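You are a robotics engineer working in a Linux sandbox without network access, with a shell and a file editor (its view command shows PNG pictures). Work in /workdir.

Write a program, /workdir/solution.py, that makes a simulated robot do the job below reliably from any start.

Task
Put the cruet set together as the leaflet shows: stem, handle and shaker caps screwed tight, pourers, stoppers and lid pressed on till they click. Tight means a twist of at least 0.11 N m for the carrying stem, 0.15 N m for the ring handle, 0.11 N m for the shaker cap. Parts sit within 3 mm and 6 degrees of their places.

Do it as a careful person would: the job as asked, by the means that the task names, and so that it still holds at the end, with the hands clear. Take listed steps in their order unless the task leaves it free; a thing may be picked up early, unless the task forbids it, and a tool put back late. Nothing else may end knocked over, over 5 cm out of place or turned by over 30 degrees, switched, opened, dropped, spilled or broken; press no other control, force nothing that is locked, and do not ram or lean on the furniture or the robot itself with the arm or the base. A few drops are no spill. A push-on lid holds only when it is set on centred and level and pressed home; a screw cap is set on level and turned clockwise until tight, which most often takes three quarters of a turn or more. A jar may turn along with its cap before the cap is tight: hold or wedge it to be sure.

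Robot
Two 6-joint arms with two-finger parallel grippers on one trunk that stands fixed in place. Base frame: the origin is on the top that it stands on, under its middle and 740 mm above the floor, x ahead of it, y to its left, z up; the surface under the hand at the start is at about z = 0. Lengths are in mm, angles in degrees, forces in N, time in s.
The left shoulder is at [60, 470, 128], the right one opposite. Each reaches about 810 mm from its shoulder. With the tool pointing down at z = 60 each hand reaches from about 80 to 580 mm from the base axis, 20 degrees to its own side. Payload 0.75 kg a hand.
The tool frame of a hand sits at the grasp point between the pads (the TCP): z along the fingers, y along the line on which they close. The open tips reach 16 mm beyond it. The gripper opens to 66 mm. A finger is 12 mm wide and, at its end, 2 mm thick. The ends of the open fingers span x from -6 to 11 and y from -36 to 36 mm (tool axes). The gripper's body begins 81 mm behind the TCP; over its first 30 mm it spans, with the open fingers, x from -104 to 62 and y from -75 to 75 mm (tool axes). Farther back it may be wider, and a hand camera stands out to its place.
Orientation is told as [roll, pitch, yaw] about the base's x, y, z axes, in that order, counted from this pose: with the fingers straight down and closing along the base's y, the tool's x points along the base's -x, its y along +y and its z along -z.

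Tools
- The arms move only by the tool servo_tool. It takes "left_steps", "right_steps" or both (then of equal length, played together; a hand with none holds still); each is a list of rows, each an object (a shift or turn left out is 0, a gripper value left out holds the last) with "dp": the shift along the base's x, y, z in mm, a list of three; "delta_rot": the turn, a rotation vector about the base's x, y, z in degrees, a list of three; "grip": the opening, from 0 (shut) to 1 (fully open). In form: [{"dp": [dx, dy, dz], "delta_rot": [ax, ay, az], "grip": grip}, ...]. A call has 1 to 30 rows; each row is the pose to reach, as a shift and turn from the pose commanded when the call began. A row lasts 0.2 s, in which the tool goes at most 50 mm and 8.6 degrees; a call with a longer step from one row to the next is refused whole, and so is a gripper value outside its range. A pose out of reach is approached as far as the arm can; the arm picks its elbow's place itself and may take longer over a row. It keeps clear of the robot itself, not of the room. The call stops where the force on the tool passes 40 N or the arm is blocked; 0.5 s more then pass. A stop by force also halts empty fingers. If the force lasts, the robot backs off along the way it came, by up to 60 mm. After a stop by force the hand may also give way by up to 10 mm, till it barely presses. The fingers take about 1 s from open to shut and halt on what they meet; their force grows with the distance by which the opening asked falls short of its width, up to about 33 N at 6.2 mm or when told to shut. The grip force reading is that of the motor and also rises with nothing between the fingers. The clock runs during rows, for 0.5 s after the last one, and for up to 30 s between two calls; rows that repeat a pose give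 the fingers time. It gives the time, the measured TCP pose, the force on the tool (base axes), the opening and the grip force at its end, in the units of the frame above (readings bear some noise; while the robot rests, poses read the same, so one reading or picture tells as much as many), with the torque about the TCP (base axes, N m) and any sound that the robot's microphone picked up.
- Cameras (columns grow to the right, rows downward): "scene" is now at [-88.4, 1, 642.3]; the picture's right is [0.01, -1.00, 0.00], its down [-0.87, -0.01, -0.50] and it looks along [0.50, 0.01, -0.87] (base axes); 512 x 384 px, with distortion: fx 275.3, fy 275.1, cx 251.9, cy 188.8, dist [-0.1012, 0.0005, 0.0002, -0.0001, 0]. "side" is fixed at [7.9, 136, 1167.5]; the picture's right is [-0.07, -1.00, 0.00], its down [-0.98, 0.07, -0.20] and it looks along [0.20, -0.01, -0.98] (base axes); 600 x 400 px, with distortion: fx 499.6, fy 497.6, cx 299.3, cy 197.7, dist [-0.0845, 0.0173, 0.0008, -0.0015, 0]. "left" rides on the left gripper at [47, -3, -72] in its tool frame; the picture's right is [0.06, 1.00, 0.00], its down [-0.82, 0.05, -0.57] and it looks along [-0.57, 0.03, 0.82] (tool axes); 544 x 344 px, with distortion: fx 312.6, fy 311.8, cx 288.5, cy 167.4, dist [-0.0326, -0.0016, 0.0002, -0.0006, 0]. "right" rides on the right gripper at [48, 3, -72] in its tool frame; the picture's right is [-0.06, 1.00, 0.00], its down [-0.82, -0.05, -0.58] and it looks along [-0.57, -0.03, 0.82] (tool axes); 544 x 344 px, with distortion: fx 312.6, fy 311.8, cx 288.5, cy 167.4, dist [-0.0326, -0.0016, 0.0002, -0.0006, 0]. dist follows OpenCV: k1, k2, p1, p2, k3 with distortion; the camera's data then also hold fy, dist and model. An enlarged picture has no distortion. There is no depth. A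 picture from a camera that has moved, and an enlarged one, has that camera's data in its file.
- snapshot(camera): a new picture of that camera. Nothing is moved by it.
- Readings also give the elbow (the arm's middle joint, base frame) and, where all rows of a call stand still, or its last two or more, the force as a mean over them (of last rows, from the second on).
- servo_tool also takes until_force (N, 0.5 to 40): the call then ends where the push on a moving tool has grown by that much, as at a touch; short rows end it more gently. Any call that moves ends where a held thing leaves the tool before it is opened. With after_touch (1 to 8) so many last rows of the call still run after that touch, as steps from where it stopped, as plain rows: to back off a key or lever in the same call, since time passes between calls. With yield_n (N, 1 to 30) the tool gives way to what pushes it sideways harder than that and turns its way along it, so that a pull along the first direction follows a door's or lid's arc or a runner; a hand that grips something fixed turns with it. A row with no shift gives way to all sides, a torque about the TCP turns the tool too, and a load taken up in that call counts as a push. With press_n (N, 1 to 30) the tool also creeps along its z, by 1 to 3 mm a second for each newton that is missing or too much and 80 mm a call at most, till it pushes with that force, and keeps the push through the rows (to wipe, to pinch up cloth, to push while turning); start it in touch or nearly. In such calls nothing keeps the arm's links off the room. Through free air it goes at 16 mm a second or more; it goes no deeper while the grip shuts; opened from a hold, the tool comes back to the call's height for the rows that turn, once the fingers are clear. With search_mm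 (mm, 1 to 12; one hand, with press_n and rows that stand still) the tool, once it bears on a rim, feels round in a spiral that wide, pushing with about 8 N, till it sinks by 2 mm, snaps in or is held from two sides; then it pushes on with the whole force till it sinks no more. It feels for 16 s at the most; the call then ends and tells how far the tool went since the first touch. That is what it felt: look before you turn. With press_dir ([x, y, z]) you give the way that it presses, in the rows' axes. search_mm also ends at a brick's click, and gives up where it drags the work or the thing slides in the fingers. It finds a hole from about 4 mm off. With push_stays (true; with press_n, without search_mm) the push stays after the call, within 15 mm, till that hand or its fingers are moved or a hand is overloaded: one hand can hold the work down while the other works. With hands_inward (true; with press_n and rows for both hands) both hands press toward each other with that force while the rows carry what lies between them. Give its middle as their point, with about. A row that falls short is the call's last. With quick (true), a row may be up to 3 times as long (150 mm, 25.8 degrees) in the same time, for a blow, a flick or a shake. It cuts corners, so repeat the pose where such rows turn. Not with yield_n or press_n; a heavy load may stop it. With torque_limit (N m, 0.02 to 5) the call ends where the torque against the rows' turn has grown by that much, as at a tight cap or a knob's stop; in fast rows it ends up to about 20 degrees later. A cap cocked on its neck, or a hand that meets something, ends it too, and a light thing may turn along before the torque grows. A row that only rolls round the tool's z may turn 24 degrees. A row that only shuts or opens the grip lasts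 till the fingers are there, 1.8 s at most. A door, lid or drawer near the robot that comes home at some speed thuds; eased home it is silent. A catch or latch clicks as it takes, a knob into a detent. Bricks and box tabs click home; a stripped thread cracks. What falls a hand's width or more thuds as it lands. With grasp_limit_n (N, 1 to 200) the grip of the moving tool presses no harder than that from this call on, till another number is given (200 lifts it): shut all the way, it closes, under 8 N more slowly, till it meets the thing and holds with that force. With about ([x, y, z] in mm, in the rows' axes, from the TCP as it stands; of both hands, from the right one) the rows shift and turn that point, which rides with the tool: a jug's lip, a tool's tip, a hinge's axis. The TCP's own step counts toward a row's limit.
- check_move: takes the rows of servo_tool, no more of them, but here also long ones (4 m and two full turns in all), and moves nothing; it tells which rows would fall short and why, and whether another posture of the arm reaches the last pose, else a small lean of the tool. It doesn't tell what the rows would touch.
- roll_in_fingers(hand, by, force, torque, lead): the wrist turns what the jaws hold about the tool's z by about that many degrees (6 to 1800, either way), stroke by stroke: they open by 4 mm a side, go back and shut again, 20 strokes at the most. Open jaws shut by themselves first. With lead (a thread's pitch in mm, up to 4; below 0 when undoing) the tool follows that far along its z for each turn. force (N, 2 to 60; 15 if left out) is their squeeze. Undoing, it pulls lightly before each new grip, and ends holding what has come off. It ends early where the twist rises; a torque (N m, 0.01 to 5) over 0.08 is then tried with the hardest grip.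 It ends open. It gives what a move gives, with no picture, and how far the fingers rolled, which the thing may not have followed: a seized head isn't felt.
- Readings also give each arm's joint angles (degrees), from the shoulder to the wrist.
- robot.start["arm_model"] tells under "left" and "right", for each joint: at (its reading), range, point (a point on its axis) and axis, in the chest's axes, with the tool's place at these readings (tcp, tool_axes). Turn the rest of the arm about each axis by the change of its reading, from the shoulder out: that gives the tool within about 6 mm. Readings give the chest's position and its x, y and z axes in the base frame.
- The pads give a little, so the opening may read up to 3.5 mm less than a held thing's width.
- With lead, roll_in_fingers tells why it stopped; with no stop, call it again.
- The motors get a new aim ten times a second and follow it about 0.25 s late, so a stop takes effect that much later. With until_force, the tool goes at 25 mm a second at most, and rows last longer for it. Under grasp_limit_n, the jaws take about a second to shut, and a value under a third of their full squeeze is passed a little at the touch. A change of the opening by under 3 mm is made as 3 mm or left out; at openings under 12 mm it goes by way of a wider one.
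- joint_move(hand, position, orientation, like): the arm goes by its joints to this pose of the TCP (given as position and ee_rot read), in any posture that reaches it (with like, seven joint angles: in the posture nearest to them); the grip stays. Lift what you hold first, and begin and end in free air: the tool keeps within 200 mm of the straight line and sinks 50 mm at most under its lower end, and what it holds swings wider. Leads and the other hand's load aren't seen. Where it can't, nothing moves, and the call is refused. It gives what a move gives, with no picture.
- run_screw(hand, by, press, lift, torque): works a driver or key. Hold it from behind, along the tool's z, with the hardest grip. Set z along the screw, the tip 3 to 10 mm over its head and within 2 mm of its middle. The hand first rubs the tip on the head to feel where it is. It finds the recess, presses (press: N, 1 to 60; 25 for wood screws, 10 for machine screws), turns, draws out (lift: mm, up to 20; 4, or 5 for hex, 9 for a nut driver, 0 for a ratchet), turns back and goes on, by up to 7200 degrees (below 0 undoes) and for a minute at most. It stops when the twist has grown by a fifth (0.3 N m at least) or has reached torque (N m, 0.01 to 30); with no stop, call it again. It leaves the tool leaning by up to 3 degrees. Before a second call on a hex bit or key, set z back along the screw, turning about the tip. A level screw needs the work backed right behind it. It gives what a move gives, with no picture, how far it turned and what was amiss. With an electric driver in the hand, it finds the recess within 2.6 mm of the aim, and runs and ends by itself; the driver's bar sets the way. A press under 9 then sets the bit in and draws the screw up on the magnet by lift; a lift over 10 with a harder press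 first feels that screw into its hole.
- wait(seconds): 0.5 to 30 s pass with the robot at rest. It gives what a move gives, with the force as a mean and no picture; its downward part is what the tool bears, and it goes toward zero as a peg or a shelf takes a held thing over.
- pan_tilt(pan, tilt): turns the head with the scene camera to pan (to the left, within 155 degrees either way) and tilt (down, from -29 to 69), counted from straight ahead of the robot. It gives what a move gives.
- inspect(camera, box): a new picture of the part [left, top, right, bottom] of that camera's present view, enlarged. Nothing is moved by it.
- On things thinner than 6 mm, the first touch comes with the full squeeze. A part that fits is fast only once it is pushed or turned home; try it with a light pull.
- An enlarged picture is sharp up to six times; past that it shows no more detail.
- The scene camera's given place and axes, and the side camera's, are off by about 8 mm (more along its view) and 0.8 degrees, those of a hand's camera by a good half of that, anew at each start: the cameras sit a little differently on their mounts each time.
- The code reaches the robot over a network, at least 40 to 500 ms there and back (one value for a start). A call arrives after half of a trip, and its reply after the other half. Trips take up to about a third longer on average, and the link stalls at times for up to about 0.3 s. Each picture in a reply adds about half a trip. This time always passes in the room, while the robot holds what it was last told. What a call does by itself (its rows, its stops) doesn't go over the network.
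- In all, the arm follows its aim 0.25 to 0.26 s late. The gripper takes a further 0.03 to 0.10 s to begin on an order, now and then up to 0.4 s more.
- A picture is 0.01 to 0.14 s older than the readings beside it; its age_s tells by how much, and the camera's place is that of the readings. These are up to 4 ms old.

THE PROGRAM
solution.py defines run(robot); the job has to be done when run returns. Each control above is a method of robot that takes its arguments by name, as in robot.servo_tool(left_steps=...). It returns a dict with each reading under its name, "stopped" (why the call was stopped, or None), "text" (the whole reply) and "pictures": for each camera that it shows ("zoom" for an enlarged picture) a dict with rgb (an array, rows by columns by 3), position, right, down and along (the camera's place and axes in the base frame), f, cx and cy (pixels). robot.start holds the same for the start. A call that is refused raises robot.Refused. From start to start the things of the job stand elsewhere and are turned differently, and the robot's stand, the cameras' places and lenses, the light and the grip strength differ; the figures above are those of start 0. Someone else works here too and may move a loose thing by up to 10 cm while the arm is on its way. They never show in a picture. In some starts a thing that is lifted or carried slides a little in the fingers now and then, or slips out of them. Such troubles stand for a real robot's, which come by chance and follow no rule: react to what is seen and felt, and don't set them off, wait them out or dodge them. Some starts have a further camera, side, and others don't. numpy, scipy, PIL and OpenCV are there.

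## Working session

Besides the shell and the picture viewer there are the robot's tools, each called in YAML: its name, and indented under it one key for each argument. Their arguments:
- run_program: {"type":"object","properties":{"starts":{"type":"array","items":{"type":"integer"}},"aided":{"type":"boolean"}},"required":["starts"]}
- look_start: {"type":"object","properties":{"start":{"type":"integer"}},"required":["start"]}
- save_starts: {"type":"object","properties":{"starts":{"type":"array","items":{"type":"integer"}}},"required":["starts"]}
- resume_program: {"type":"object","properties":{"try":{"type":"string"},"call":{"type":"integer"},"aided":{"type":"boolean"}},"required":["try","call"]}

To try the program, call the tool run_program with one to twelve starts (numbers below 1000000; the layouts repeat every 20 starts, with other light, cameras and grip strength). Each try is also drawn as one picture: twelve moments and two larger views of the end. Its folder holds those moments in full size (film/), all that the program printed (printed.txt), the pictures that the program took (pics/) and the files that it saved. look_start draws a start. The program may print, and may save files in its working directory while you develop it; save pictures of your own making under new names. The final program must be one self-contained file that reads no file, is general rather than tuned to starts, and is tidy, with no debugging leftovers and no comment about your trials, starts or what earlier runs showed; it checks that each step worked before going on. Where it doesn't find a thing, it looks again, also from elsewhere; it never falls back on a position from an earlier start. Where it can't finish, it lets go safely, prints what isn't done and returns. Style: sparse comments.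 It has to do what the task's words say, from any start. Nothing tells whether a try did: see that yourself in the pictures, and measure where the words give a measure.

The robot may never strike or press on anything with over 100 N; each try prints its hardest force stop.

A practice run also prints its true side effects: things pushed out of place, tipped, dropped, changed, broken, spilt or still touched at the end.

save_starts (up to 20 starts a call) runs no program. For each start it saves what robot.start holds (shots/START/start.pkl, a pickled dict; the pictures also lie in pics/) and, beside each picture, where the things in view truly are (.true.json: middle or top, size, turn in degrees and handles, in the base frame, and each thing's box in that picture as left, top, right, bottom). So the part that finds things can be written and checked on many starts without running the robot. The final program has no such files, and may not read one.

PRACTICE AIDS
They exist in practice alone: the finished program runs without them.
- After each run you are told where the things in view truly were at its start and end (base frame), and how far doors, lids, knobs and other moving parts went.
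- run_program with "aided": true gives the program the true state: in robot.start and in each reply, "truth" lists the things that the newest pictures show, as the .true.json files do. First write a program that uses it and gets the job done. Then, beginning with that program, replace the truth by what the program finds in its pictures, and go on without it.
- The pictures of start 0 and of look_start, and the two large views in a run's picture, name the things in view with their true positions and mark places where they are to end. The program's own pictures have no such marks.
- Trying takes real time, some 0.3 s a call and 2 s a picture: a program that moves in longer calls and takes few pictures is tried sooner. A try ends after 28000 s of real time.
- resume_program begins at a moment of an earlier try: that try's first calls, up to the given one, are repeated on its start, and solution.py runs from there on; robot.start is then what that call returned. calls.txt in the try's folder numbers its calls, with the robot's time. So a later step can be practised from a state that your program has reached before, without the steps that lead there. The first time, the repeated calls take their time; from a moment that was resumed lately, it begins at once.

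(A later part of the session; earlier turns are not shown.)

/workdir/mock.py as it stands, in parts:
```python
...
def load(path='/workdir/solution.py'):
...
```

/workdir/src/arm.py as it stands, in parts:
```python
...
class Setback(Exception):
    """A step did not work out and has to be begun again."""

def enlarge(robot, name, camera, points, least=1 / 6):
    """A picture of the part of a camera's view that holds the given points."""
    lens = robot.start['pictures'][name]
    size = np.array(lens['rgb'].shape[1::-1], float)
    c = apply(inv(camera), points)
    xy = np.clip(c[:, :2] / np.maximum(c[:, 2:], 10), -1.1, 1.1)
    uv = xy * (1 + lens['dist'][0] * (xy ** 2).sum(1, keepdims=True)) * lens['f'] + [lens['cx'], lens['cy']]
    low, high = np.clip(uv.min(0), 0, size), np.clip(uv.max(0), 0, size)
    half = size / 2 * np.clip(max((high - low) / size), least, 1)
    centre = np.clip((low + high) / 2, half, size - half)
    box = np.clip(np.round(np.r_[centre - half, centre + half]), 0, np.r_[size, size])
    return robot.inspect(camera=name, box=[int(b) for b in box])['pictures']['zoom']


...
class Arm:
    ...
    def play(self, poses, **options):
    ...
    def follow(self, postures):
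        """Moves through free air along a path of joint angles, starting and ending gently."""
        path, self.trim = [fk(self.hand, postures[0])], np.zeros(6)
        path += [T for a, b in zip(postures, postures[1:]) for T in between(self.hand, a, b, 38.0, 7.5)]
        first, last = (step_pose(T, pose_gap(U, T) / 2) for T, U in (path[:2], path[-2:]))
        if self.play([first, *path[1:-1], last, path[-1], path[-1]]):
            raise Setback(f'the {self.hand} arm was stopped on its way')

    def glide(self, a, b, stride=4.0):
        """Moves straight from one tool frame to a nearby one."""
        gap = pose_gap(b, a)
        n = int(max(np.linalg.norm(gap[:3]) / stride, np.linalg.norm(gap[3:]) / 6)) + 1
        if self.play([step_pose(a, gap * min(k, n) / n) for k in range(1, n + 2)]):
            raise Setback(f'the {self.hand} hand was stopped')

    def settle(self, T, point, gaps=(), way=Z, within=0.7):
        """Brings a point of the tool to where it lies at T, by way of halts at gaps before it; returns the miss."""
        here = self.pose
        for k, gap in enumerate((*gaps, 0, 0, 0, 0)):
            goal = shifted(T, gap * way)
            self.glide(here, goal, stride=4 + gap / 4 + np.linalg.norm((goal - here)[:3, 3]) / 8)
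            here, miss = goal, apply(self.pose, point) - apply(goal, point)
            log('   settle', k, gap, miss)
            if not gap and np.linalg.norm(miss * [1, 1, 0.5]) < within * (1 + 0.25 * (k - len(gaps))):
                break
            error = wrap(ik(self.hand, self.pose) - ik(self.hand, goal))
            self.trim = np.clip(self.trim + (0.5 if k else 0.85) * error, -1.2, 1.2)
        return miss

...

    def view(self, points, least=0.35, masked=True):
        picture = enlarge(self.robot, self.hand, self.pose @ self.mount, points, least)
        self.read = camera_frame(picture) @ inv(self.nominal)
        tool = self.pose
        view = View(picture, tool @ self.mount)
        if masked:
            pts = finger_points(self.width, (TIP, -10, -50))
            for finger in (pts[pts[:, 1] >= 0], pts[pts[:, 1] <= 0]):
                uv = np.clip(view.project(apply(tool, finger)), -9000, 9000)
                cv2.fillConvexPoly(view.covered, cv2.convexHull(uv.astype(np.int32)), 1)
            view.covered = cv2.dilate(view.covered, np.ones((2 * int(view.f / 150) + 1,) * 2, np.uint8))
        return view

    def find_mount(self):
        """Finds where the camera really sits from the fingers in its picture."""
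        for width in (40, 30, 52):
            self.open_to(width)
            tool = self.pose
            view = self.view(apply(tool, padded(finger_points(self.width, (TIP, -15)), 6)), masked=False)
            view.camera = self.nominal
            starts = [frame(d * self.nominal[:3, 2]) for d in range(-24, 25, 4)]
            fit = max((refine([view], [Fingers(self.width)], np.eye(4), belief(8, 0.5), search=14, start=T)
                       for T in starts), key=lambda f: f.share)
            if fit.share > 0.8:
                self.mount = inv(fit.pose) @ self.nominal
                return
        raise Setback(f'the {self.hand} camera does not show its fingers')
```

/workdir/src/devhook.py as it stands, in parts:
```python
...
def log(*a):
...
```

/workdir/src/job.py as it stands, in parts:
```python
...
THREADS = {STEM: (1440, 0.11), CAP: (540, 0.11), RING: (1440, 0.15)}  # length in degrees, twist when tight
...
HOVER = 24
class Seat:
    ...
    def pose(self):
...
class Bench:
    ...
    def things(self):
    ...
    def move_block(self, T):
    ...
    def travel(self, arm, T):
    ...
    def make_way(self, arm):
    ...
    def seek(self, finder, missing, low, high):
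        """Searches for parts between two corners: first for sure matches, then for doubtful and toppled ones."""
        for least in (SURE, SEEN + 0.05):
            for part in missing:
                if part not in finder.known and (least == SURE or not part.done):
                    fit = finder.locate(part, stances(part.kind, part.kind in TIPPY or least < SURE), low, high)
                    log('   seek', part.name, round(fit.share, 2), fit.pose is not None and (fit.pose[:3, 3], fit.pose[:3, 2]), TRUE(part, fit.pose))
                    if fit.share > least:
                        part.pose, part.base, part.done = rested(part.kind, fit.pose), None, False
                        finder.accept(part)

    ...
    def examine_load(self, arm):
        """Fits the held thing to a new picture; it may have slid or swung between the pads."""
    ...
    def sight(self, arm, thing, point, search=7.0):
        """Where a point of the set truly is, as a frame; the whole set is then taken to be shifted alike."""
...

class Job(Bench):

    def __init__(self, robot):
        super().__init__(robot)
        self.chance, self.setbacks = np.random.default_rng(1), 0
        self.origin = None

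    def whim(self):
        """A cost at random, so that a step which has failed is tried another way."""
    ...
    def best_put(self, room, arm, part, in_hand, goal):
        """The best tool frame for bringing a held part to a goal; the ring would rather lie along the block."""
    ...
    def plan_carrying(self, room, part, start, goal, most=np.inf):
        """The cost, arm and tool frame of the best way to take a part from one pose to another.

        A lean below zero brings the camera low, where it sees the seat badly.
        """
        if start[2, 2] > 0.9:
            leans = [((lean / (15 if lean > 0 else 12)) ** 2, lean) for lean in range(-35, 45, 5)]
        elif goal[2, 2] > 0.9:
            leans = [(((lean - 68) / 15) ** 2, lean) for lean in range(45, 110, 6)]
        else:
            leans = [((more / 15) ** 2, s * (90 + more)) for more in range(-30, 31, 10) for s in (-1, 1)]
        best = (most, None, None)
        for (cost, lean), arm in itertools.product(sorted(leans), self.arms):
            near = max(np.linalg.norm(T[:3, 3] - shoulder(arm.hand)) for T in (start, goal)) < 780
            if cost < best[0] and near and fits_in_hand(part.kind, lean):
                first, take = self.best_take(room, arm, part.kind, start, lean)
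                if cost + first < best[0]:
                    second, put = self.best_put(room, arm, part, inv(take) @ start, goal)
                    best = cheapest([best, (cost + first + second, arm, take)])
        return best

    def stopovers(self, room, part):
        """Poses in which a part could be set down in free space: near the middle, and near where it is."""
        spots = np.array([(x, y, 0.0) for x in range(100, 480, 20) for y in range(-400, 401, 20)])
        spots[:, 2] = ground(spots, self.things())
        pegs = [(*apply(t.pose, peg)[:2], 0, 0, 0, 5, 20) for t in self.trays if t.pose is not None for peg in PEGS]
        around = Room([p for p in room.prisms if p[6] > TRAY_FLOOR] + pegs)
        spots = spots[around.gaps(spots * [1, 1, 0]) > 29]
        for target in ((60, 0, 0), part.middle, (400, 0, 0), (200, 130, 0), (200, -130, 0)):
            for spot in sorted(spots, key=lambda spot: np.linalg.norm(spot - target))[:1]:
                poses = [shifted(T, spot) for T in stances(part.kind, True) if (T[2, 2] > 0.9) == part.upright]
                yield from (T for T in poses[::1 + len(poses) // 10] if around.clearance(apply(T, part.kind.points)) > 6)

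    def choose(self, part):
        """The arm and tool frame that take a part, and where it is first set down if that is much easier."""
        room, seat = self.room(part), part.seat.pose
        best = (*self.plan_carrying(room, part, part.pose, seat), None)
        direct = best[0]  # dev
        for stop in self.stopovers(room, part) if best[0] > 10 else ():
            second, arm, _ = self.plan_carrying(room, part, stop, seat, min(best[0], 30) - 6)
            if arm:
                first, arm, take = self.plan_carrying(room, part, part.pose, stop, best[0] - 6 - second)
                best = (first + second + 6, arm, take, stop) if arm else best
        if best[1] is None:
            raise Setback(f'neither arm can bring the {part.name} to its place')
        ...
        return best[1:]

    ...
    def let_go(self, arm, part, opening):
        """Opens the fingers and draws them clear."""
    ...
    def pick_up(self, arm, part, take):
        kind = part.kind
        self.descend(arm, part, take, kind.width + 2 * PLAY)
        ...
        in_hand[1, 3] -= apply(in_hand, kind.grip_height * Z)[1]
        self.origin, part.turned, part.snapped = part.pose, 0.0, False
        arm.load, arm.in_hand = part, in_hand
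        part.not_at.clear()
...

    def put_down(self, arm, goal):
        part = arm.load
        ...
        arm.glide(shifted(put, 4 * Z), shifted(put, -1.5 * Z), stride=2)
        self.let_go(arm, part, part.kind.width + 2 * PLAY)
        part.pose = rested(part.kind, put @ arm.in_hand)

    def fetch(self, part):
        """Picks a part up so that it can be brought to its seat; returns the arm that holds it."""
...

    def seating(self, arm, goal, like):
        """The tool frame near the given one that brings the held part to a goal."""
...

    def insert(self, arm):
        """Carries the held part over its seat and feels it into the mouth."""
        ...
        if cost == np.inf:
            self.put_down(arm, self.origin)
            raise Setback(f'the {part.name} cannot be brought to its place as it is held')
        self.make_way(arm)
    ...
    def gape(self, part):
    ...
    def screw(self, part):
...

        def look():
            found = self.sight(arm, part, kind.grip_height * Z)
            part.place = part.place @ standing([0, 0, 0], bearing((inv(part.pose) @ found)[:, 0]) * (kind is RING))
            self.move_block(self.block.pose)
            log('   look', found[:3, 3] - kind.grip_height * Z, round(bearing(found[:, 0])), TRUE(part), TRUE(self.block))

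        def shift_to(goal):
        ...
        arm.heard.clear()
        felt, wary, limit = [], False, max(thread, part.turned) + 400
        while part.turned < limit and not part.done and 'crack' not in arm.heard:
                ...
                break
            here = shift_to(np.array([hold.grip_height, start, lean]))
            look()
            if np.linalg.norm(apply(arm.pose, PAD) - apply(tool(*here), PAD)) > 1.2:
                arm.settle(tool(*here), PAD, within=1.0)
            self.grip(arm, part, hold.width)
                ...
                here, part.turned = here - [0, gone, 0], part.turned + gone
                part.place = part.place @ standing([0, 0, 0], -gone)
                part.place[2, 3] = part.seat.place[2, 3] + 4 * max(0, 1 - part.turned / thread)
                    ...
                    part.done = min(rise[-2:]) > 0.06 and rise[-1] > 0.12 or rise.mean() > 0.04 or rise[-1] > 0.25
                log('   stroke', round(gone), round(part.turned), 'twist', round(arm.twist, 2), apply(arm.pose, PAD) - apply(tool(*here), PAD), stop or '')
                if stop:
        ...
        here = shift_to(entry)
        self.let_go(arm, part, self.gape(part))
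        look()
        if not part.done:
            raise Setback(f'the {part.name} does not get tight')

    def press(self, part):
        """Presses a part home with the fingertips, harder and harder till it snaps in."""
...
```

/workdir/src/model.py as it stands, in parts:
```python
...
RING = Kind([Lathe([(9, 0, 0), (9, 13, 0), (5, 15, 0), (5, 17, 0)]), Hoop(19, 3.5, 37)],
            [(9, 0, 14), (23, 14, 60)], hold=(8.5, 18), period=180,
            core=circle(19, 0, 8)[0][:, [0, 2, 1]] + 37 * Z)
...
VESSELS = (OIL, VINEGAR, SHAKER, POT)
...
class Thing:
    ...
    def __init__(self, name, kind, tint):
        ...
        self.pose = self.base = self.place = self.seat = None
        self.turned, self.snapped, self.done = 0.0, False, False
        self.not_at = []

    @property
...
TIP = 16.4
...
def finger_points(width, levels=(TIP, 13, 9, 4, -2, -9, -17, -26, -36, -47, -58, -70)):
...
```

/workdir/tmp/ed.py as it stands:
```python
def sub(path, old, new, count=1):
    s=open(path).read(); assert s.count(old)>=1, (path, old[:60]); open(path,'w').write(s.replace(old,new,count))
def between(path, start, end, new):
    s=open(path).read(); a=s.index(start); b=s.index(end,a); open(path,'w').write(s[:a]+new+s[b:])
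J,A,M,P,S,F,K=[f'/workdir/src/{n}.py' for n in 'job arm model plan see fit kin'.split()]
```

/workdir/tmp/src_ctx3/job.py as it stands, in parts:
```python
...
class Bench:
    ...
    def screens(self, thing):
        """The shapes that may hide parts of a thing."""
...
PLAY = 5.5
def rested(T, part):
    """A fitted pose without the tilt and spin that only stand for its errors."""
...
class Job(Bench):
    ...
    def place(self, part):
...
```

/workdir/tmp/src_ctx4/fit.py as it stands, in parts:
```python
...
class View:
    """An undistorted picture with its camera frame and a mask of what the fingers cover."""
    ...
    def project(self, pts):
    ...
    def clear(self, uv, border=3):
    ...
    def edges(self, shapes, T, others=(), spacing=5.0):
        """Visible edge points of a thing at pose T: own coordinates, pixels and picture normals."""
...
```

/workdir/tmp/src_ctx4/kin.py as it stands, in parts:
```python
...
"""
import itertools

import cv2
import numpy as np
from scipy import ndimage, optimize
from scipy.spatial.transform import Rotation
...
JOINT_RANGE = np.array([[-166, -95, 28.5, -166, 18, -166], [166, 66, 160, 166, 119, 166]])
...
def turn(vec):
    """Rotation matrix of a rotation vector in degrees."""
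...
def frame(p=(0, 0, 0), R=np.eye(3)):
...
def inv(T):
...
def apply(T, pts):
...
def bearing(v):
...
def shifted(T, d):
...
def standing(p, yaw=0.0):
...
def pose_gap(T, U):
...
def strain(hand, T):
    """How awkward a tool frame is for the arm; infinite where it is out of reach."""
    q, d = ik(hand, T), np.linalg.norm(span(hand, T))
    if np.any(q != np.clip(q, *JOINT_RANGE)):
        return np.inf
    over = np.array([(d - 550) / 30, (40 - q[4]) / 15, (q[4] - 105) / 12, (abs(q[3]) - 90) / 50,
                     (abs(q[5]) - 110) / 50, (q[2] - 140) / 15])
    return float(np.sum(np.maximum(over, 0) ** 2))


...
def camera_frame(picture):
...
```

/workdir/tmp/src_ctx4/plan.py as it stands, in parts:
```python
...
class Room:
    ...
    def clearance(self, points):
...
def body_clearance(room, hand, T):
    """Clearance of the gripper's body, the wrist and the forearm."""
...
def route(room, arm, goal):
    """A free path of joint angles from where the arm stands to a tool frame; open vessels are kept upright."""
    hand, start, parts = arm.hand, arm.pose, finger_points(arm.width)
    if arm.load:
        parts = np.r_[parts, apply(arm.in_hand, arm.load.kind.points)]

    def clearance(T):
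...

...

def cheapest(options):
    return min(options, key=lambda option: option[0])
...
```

```bash
cd /workdir; cp -r src tmp/src_ctx5; python3 - <<'E'
exec(open('/workdir/tmp/ed.py').read())
sub(K,"""    if np.any(q != np.clip(q, *JOINT_RANGE)):
        return np.inf
    over = np.array([(d - 550) / 30, (40 - q[4]) / 15, (q[4] - 105) / 12, (abs(q[3]) - 90) / 50,
                     (abs(q[5]) - 110) / 50, (q[2] - 140) / 15])
    return float(np.sum(np.maximum(over, 0) ** 2))""",
"""    spare = np.minimum(q - JOINT_RANGE[0], JOINT_RANGE[1] - q).min()
    over = np.array([(d - 550) / 30, (40 - q[4]) / 15, (q[4] - 105) / 12, (abs(q[3]) - 90) / 50,
                     (abs(q[5]) - 110) / 50, (q[2] - 140) / 15, (4.5 - spare) / 1.5])
    return float(np.sum(np.maximum(over, 0) ** 2)) if spare >= 0 else np.inf""")
sub(K,"import itertools\n","import contextlib\nimport itertools\n")
sub(K,"from scipy import ndimage, optimize","from scipy import optimize")
between(A,"    def view(self, points","    def find_mount",'''    def view_from(self, tool, picture, masked=True):
        """The view that a picture gives with the tool at a frame, but for what the fingers cover."""
        view, pts = View(picture, tool @ self.mount), finger_points(self.width, (TIP, -10, -50))
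        for finger in (pts[pts[:, 1] >= 0], pts[pts[:, 1] <= 0]) if masked else ():
            uv = np.clip(view.project(apply(tool, finger)), -9000, 9000)
            cv2.fillConvexPoly(view.covered, cv2.convexHull(uv.astype(np.int32)), 1)
        view.covered = cv2.dilate(view.covered, np.ones((2 * int(view.f / 150) + 1,) * 2, np.uint8))
        return view

    def view(self, points, masked=True):
        picture = enlarge(self.robot, self.hand, self.pose @ self.mount, points)
        self.read = camera_frame(picture) @ inv(self.nominal)
        return self.view_from(self.pose, picture, masked)

    @property
    def outer_points(self):
        """Points on the fingers and on what they hold, in the tool's frame."""
        fingers = finger_points(self.width)
        return np.r_[fingers, apply(self.in_hand, self.load.kind.points)] if self.load else fingers

''')
sub(A,"def enlarge(robot, name, camera, points, least=1 / 6):","def enlarge(robot, name, camera, points):")
sub(A,"max((high - low) / size), least, 1)","max((high - low) / size), 0.35, 1)")
sub(P,"""    hand, start, parts = arm.hand, arm.pose, finger_points(arm.width)
    if arm.load:
        parts = np.r_[parts, apply(arm.in_hand, arm.load.kind.points)]
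""","""    hand, start, parts = arm.hand, arm.pose, arm.outer_points
""")
sub(P,"def cheapest(options):",'''def vantage(room, arm, thing, hover, things):
    """The given tool frame, or one beside it from which the held part hides less of a thing."""
    others, options = screens(thing, thing.pose, [t for t in things if t is not arm.load]), []
    for shift in [0 * Z] + [turn(a * Z) @ [d, 0, 8] for d in (20, 40) for a in range(0, 360, 45)]:
        T = shifted(hover, shift)
        view = arm.view_from(T, arm.robot.start['pictures'][arm.hand])
        shown = len(view.edges(thing.kind.shapes, thing.pose, others + [(arm.load.kind.shapes, T @ arm.in_hand)])[0])
        gap = min(min(room.clearance(apply(U, arm.outer_points)), body_clearance(room, arm.hand, U))
                  for U in (T, shifted(hover, shift / 2)))
        if gap > 10 or not options:
            options.append((np.linalg.norm(shift) / 20 + (36 / (shown + 1)) ** 2 + strain(arm.hand, T) / 3, T, shown))
    log('   vantage', options[0][2], cheapest(options)[2], (cheapest(options)[1] - hover)[:3, 3])
    return cheapest(options)[1]


def cheapest(options):''')
sub(P,"strain(arm.hand, T) / 3, T, shown))","strain(arm.hand, T) / 3, T, shown))")
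sub(M,"""        self.turned, self.snapped, self.done = 0.0, False, False
        self.not_at = []
""","""        self.turned, self.snapped, self.done = 0.0, False, False
        self.not_at, self.idle, self.twists = [], [], []
""")
# survey order
sub(J,"            for part in missing:\n                if part not in finder.known","            for part in sorted(missing, key=lambda part: part.done):\n                if part not in finder.known")
# stopovers
sub(J,"def stopovers(self, room, part):","def stopovers(self, room, part, start):")
sub(J,"for target in ((60, 0, 0), part.middle, (400","for target in ((60, 0, 0), start[:3, 3], (400")
sub(J,"if (T[2, 2] > 0.9) == part.upright]","if (T[2, 2] > 0.9) == (start[2, 2] > 0.9)]")
sub(J,"self.stopovers(room, part) if","self.stopovers(room, part, part.pose) if")
between(J,"    def put_down(self, arm, goal):","    def fetch(self, part):",'''    def put_down(self, arm, goal=None):
        """Sets the held part down at a goal, or else at the handiest free spot."""
        part, room = arm.load, self.room()
        self.examine_load(arm)
        cost, put = (np.inf, None) if goal is None else self.best_put(room, arm, part, arm.in_hand, goal)
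        if cost == np.inf:
            cost, put, goal = cheapest([(*self.best_put(room, arm, part, arm.in_hand, T), T)
                                        for T in (*self.stopovers(room, part, self.origin), self.origin)])
        if cost == np.inf:
            put, goal = self.origin @ inv(arm.in_hand), self.origin
        self.make_way(arm)
        self.travel(arm, shifted(put, 30 * Z))
        self.examine_load(arm)
        put = self.seating(arm, goal, put)
        if arm.settle(shifted(put, 4 * Z), arm.in_hand[:3, 3], [12], within=1.5)[2] > 3:
            raise Setback(f'the {part.name} does not get down to the table')
        arm.glide(shifted(put, 4 * Z), shifted(put, -1.5 * Z), stride=2)
        self.let_go(arm, part, part.kind.width + 2 * PLAY)
        part.pose = rested(part.kind, put @ arm.in_hand)

''')
sub(J,"for T in (*self.stopovers(room, part, self.origin), self.origin)])","for T in self.stopovers(room, part, self.origin)] + [(np.inf, None, None)])")
sub(J,"""        self.origin, part.turned, part.snapped = part.pose, 0.0, False
""","""        self.origin, part.turned, part.twists, part.snapped = part.pose, 0.0, [], False
""")
between(J,"    def insert(self, arm):","        self.let_go(arm, part, part.kind.width + 2 * PLAY)\n        part.snapped",'''    def peck(self, arm, put, clear):
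        """Lowers the held part from over the mouth to its seat; if it meets the rim, lifts it clear again.

        A tall part is pressed only lightly, or it would swing between the pads.
        """
        part, depth = arm.load, arm.load.seat.depth
        floor, here = (put @ arm.in_hand)[2, 3], shifted(put, (depth + 4) * Z)
        arm.settle(here, arm.in_hand[:3, 3], (4,) if part.pose[2, 3] < floor + depth + 18 else (9, 4))
        log('   above', (part.pose - put @ arm.in_hand)[:3, 3])
        for height in (depth - 2.5, depth - 5, depth - 7.5, -2):
            arm.glide(here, shifted(put, height * Z), stride=3)
            here, left = shifted(put, height * Z), part.pose[2, 3] - floor
            if left > depth - 2.7 and left - height > (3.2 if part.kind.height > 60 else 4.7):
                break
        log('   peck', round(height - depth, 1), (part.pose - put @ arm.in_hand)[:3, 3], 'mouth', round(depth, 1))
        if left < (depth - 2.7 if part.kind in THREADS else 5):
            return True
        arm.glide(here, shifted(put, (depth + clear) * Z))
        return False

    def insert(self, arm):
        """Carries the held part over its seat and feels it into the mouth, on a spiral round where that is seen."""
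        part, seat = arm.load, arm.load.seat
        self.examine_load(arm)
        cost, put = self.best_put(self.room(), arm, part, arm.in_hand, seat.pose)
        if cost == np.inf:
            self.put_down(arm)
            raise Setback(f'the {part.name} cannot be brought to its place as it is held')
        self.make_way(arm)
        self.travel(arm, shifted(put, (seat.depth + HOVER) * Z))
        arm.heard.clear()
        for k in range(24):
            self.examine_load(arm)
            if k % 3 == 0:
                hover = shifted(put, (seat.depth + HOVER) * Z)
                aside = vantage(self.room(), arm, seat.base, hover, self.things())
                arm.glide(hover, aside, stride=10)
                goal = self.sight(arm, seat.base, seat.place[:3, 3])
                arm.glide(aside, hover, stride=10)
            put = self.seating(arm, goal, put)
            if strain(arm.hand, put) == np.inf or body_clearance(self.room(), arm.hand, put) < 2:
                raise Setback(f'the {part.name} has shifted too far in the fingers')
            nudge = turn((137.5 * k + 50 * self.setbacks) * Z) @ X * (0.55 + 0.05 * self.setbacks) * max(k - 1, 0) ** 0.47
            if self.peck(arm, shifted(put, nudge), HOVER if k % 3 == 2 else 12):
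                break
        else:
            raise Setback(f'the {part.name} does not go into its place')
        log('   seated', part.name, 'pecks', k + 1, nudge[:2], part.pose[:3, 3] - goal[:3, 3], part.pose[:3, 2])
        yaw = bearing((inv(seat.pose) @ part.pose)[:, 0]) if part.kind.period else 0
        proud = np.clip(part.pose[2, 3] - goal[2, 3], 0, seat.depth - 3) if part.kind not in VESSELS else 0
        part.base, part.place = seat.base, seat.place @ standing(proud * Z, yaw)
''')
sub(A,"""        gap = pose_gap(b, a)
        n = int(max(np.linalg.norm(gap[:3]) / stride, np.linalg.norm(gap[3:]) / 6)) + 1
        if self.play(""","""        gap = pose_gap(b, a)
        n = int(max(np.linalg.norm(gap[:3]) / stride, np.linalg.norm(gap[3:]) / 6)) + 1
        if np.abs(gap).max() > 1e-6 and self.play(""")
sub(A,"""            self.glide(here, goal, stride=4 + gap / 4 + np.linalg.norm((goal - here)[:3, 3]) / 8)
""","""            self.glide(here, goal, stride=4 + gap / 4 + np.linalg.norm((goal - here)[:3, 3]) / 8)
""")
sub(A,"if np.abs(gap).max() > 1e-6 and self.play(","if self.play(")
sub(J,"""                arm.glide(hover, aside, stride=10)
                goal = self.sight(arm, seat.base, seat.place[:3, 3])
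                arm.glide(aside, hover, stride=10)
""","""                if np.any(aside != hover):
                    arm.glide(hover, aside, stride=10)
                goal = self.sight(arm, seat.base, seat.place[:3, 3])
                if np.any(aside != hover):
                    arm.glide(aside, hover, stride=10)
""")
# screwing
sub(J,"""            part.place = part.place @ standing([0, 0, 0], bearing((inv(part.pose) @ found)[:, 0]) * (kind is RING))
            self.move_block(self.block.pose)
""","""            advance(-bearing((inv(part.pose) @ found)[:, 0]))
""")
sub(J,"""        def look():
""","""        def advance(degrees):
            part.place = part.place @ standing([0, 0, 0], -degrees * (kind is RING))
            part.place[2, 3] = part.seat.place[2, 3] + 4 * max(0, 1 - part.turned / thread)
            self.move_block(self.block.pose)

        def look():
""")
sub(J,"felt, wary, limit = [], False, max(thread, part.turned) + 400","wary, limit = False, max(thread, part.turned) + 400")
sub(J,"""            here = shift_to(np.array([hold.grip_height, start, lean]))
            look()
""","""            here = shift_to(np.array([hold.grip_height, start, lean]))
            with contextlib.suppress(Setback):
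                look()
""")
between(J,"                part.place = part.place @ standing([0, 0, 0], -gone)","                log('   stroke'","""                advance(gone)
                if not stop:
                    (part.idle if step > 20 else part.twists).append(arm.twist)
                part.done = is_tight(part.twists, part.idle, tight, stop)
""")
sub(J,"""        self.let_go(arm, part, self.gape(part))
        look()
        if not part.done:
""","""        self.let_go(arm, part, self.gape(part))
        with contextlib.suppress(Setback):
            look()
        log('TIGHT', round(part.turned), round(100 * np.median(part.idle + [0.13])), round(100 * max(part.twists, default=0)))
        if not part.done:
""")
sub(J,"class Job(Bench):",'''def is_tight(twists, idle, needed, stopped):
    """Whether the twist has risen well past what is needed; where the pads slip, a smaller margin has to do."""
    if len(twists) < 2:
        return False
    rise = np.array(twists) - np.median(idle + [0.13, 0.13])
    steady = (rise[1:] + rise[:-1]) / 2
    wanted = 0 if stopped else 0.26 - 0.008 * np.sum(steady > 0.06)
    return steady.max() > max(wanted, needed + 0.04) or rise[-1] > 0.35


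class Job(Bench):''')
sub(J,"                self.put_down(arm, self.origin)\n        self.park","                self.put_down(arm)\n        self.park")
sub(J,"second, put = self.best_put(room, arm, part, inv(take) @ start, goal)","second = self.best_put(room, arm, part, inv(take) @ start, goal)[0]")
E
grep -n "ndimage" src/*.py; grep -n "least" src/arm.py src/job.py | head; python3 build.py src/devhook.py; cat mock.py | head -70
```

```text
src/job.py:132:        for least in (SURE, SEEN + 0.05):
src/job.py:134:                if part not in finder.known and (least == SURE or not part.done):
src/job.py:135:                    fit = finder.locate(part, stances(part.kind, part.kind in TIPPY or least < SURE), low, high)
src/job.py:137:                    if fit.share > least:
src/job.py:188:                    x = optimize.least_squares(misfit, x, loss='soft_l1', f_scale=1.5).x
src/job.py:519:            (high, low), least = ranges[kind], 40
src/job.py:523:                width, least = min(high - bottom, top - low, top - bottom + 20) - 20, 80
src/job.py:524:            if width < least:
1965 lines
"""Kinematic stand-in for the robot: tests planning and flow without pictures."""
import pickle, json, numpy as np, os, time, traceback
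from dev import truth
def make(G, s, seed=None):
    globals().update({k: v for k, v in G.items() if not k.startswith('_') and k not in ('truth',)})
    rng = np.random.default_rng(seed or 0)
    class R:
        class Refused(Exception): pass
        def __init__(r):
            r.start = pickle.load(open(f'/workdir/shots/{s}/start.pkl', 'rb'))
            r.T = {h: read_pose(r.start, h) for h in SIDE}; r.w = {h: 66. for h in SIDE}; r.t = 0; r.calls = 0; r.pics = 0
            r.C = {h: inv(r.T[h]) @ camera_frame(r.start['pictures'][h]) for h in SIDE}; r.want = 20; r.job = None; r.part = None
        def reply(r):
            d = {'stopped': None, 'text': 'heard: snap' if r.part and not r.job.arms[0].load and not r.job.arms[1].load and min(r.w.values()) < 14 else '', 't': round(r.t, 1)}
            tw = 0.5 if r.part and r.part.kind in THREADS and r.part.turned > THREADS[r.part.kind][0] else 0.1
            for h in SIDE:
                d.update({h + '_position': r.T[h][:3, 3].round(2).tolist(), h + '_ee_rot': Rotation.from_matrix(r.T[h][:3, :3] @ DOWN).as_euler('xyz', degrees=True).round(2).tolist(),
                          h + '_width': r.w[h], h + '_contact_force': [0, 0, 0], h + '_torque': [0, 0, tw], h + '_grip_force': 0, h + '_joint angles': [0] * 7})
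            return d
        def pan_tilt(r, **kw): return r.reply()
        def servo_tool(r, **kw):
            r.calls += 1
            for h in SIDE:
                rows = kw.get(h + '_steps')
                if not rows: continue
                assert len(rows) <= 30
                T0 = prev = r.T[h]; w0 = r.w[h]
                for row in rows:
                    T = step_pose(T0, np.r_[row.get('dp', [0, 0, 0]), row.get('delta_rot', [0, 0, 0])])
                    assert np.linalg.norm(T[:3, 3] - prev[:3, 3]) < 50 and np.linalg.norm(turn_of(T @ inv(prev))) < 8.6, 'row too long'
                    prev = T; r.t += .2
                    if 'grip' in row: r.w[h] = row['grip'] * 66 if row['grip'] else r.want * (len(rows) > 1)
                r.T[h] = prev; r.t += .5
            return r.reply()
        def joint_move(r, hand, position, orientation, like):
            r.T[hand] = frame(position, Rotation.from_euler('xyz', orientation, degrees=True).as_matrix() @ DOWN); r.t += 1
            return r.reply()
        def inspect(r, camera, box):
            r.pics += 1
            p = dict(r.start['pictures'][camera])
            if camera in SIDE:
                C = r.T[camera] @ r.C[camera]; p.update(position=C[:3, 3], right=C[:3, 0], down=C[:3, 1], along=C[:3, 2])
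            return {'pictures': {'zoom': p}, 'stopped': None, 'text': ''}
    G['refine'] = lambda views, shapes, guess, prior, others=(), search=0., start=None: G['Fit'](guess, 1., 200, np.eye(6) * 10)
    G['Arm'].aim_for = lambda arm, T, force=0: T
    robot = R(); grip = G.setdefault('_grip', Job.grip); mount = G.setdefault('_mount', Job.mount)
    def wrapped(job, arm, part, width):
        robot.want = width - 1.5; return grip(job, arm, part, width)
    Job.grip = wrapped
    def mounted(job, part):
        robot.part = part; return mount(job, part)
    Job.mount = mounted
    Job.overview = lambda job: (job.park(*job.arms), setattr(robot, 'pics', robot.pics + 6))
    Job.survey = lambda job, view: None
    def prepare(job):
        robot.job = job; job.overview()
        names = {'carrying stem': 'stem', 'toothpick pot': 'pot', 'toothpick lid': 'lid', 'ring handle': 'ring'}; lying = []
        for t in truth(s):
            c = np.array(t['centre'], float); n = names.get(t['name'], t['name'])
            if n == 'cruet block': job.block.pose = standing([*c[:2], 0], t['yaw'] if seed is None else rng.uniform(0, 360))
            if n == 'shaker cap': n = 'salt cap' if c[1] > 0 else 'pepper cap'
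            if n in job.parts:
                p = job.parts[n]; p.pose = standing([*c[:2], 5 if p.kind in POURERS else 4], t['yaw'])
                if t['tilt'] > 20: lying.append(p)
        for k, (names, d) in enumerate(((('stem', 'pot', 'salt shaker', 'oil cruet'), (1.5, 4.5)), (('ring', 'lid', 'pepper shaker', 'vinegar cruet'), (2, -3)))):
            c = np.mean([job.parts[n].pose[:2, 3] for n in names], axis=0) + d
            job.trays[k].pose = standing([*c, 0], bearing(job.parts[names[2]].pose[:, 0]) + 90)
            job.cups[k].pose = job.trays[k].pose @ frame([-5, 60 - 120 * k, 4])
        for p in lying:
            spot = np.r_[p.pose[:2, 3], 4]; room = job.room(p, *job.trays, *[q for q in lying if q.upright])
```

```bash
cd /workdir; cat tmp/m.py; sed -n '70,100p' mock.py; (K=0 timeout 550 python3 - < tmp/m.py > tmp/m0.txt 2>&1 &) ; K=1 timeout 550 python3 - < tmp/m.py > tmp/m1.txt 2>&1; sleep 20; cat tmp/m0.txt tmp/m1.txt | cut -c1-220 | tail -40
```

```text
import mock,sys,os
for s in range(int(os.environ['K']),20,2): mock.trial(s,None,7)
            spot = np.r_[p.pose[:2, 3], 4]; room = job.room(p, *job.trays, *[q for q in lying if q.upright])
            room.prisms = room.prisms[room.prisms[:, 6] > 0]
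            opts = [shifted(T, spot) for T in stances(p.kind, True)[1:]]
            p.pose = max(opts, key=lambda T: min(room.clearance(apply(T, p.kind.points)), 1) + rng.uniform(0, .5))
        job.calibrate()
    Job.prepare = prepare
    return robot
def load(path='/workdir/solution.py'):
    G = {}
    os.makedirs('/workdir/tmp/mock', exist_ok=True); os.chdir('/workdir/tmp/mock')
    exec(compile(open(path).read(), path, 'exec'), G)
    return G
def trial(s, seed=None, show=3.5):
    G = load(); r = make(G, s, seed); lines = []; G['log'] = lambda *a: lines.append(a); G['checkpoint'] = lambda *a: 0; G['print'] = lambda *a: 0
    t0 = time.process_time()
    try: G['run'](r)
    except Exception: print(traceback.format_exc()[-900:])
    out = []
    for a in lines:
        if a[0] == 'CHOOSE' and a[3] > show: out.append(f'{a[1]}({a[2][0]},{a[5]:.0f}) {a[3]:.0f}' + (f' VIA {a[7][0][:2].round()} (direct {a[4]})' if a[7] else ''))
        if a[0] == 'SCREW' and (a[4] or a[2] > 7): out.append(f'SCREW {a[1]} {a[2]} {a[3][0]} lean {a[4]} {[int(h - l) for h, l in a[5]]}')
        if a[0] == 'PRESS' and a[2] > show: out.append(f'PRESS {a[1]} {a[2]} {a[4][2]:.0f}')
        if a[0] == 'SETBACK': out.append(f'!!{a[1]}')
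    print(s, seed, f't={r.t:.0f} calls={r.calls} pics={r.pics} cpu={time.process_time() - t0:.0f}', '; '.join(out), flush=True)
0 None t=978 calls=531 pics=227 cpu=12 salt shaker(l,30) 9; SCREW salt cap 7.0 r lean -8 [170]; SCREW pepper cap 7.5 r lean -8 [170]
2 None t=979 calls=533 pics=228 cpu=18 oil pourer(l,45) 32; vinegar stopper(r,93) 9; SCREW salt cap 7.8 l lean -8 [170]; SCREW pepper cap 7.4 r lean -8 [170]
4 None t=977 calls=540 pics=234 cpu=9 SCREW salt cap 7.4 l lean -8 [170]; SCREW pepper cap 6.9 r lean -8 [200]; ring(r,15) 8; SCREW ring 15.6 r lean -15 [140, 120]
6 None t=944 calls=514 pics=226 cpu=9 SCREW salt cap 7.5 l lean -8 [160]; SCREW pepper cap 6.7 r lean -8 [200]
8 None t=1013 calls=540 pics=226 cpu=11 vinegar stopper(r,93) 9; SCREW salt cap 7.4 r lean 8 [170]; SCREW pepper cap 7.0 r lean 8 [180]
10 None t=1018 calls=531 pics=230 cpu=16 vinegar stopper(r,90) 7 VIA [ 212. -273.] (direct 11.9); SCREW salt cap 7.1 l lean -8 [170]; SCREW pepper cap 6.6 r lean -8 [200]
12 None t=951 calls=514 pics=226 cpu=8 SCREW salt cap 7.2 l lean -8 [170]; SCREW pepper cap 6.8 r lean -8 [200]
14 None t=967 calls=518 pics=225 cpu=21 oil pourer(l,69) 8; vinegar pourer(r,63) 14; salt shaker(l,30) 9; SCREW salt cap 7.4 r lean -8 [160]; SCREW pepper cap 7.0 r lean -8 [190]; ring(r,25) 10
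16 None t=1018 calls=548 pics=231 cpu=27 oil stopper(l,87) 100; vinegar stopper(r,90) 8 VIA [ 270. -284.] (direct 14.6); salt shaker(l,30) 10; SCREW salt cap 7.2 r lean -8 [160]; SCREW pepper cap 7.1 r lean -8 [180]
18 None t=981 calls=520 pics=226 cpu=18 vinegar pourer(r,63) 12; SCREW salt cap 7.3 r lean -8 [170]; SCREW pepper cap 7.4 r lean -8 [180]; ring(r,30) 8
1 None t=974 calls=531 pics=230 cpu=12 vinegar stopper(r,90) 7 VIA [ 318. -289.] (direct 11.5); SCREW salt cap 7.4 l lean -8 [170]; SCREW pepper cap 6.7 r lean -8 [200]
3 None t=1032 calls=537 pics=229 cpu=23 vinegar pourer(r,69) 12; vinegar stopper(r,90) 7 VIA [ 212. -213.] (direct 14.6); SCREW salt cap 7.0 l lean -8 [170]; SCREW pepper cap 6.7 r lean -8 [210]
5 None t=1017 calls=540 pics=228 cpu=13 SCREW salt cap 7.1 r lean -8 [170]; SCREW pepper cap 7.7 r lean -8 [160]
7 None t=958 calls=512 pics=225 cpu=9 vinegar stopper(r,81) 8; SCREW salt cap 7.5 l lean -8 [170]; SCREW pepper cap 6.6 r lean -8 [200]
9 None t=1007 calls=550 pics=234 cpu=17 salt shaker(l,0) 12 VIA [200. 120.] (direct 15.5); SCREW salt cap 7.1 r lean -8 [170]; SCREW pepper cap 7.5 r lean -8 [170]; ring(r,15) 7
11 None t=996 calls=540 pics=231 cpu=12 vinegar stopper(r,90) 7 VIA [ 305. -269.] (direct 18.4); SCREW salt cap 7.4 l lean -8 [170]; SCREW pepper cap 6.6 r lean -8 [200]
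13 None t=1017 calls=554 pics=235 cpu=28 oil pourer(l,51) 49; SCREW salt cap 7.5 r lean -8 [170]; SCREW pepper cap 7.2 r lean -8 [200]; ring(r,0) 13 VIA [ 200. -100.] (direct 15.5)
15 None t=1050 calls=572 pics=240 cpu=28 oil pourer(l,90) 14 VIA [389. 376.] (direct 21.2); vinegar stopper(r,90) 7 VIA [ 152. -133.] (direct 10.2); pepper shaker(r,5) 7 VIA [100.   0.] (direct inf); SCREW salt cap 7.9 l
17 None t=941 calls=513 pics=225 cpu=8 SCREW salt cap 7.7 l lean -8 [160]; SCREW pepper cap 6.7 r lean -8 [210]
19 None t=939 calls=515 pics=226 cpu=9 SCREW salt cap 7.5 l lean -8 [170]; SCREW pepper cap 6.6 r lean -8 [200]
```

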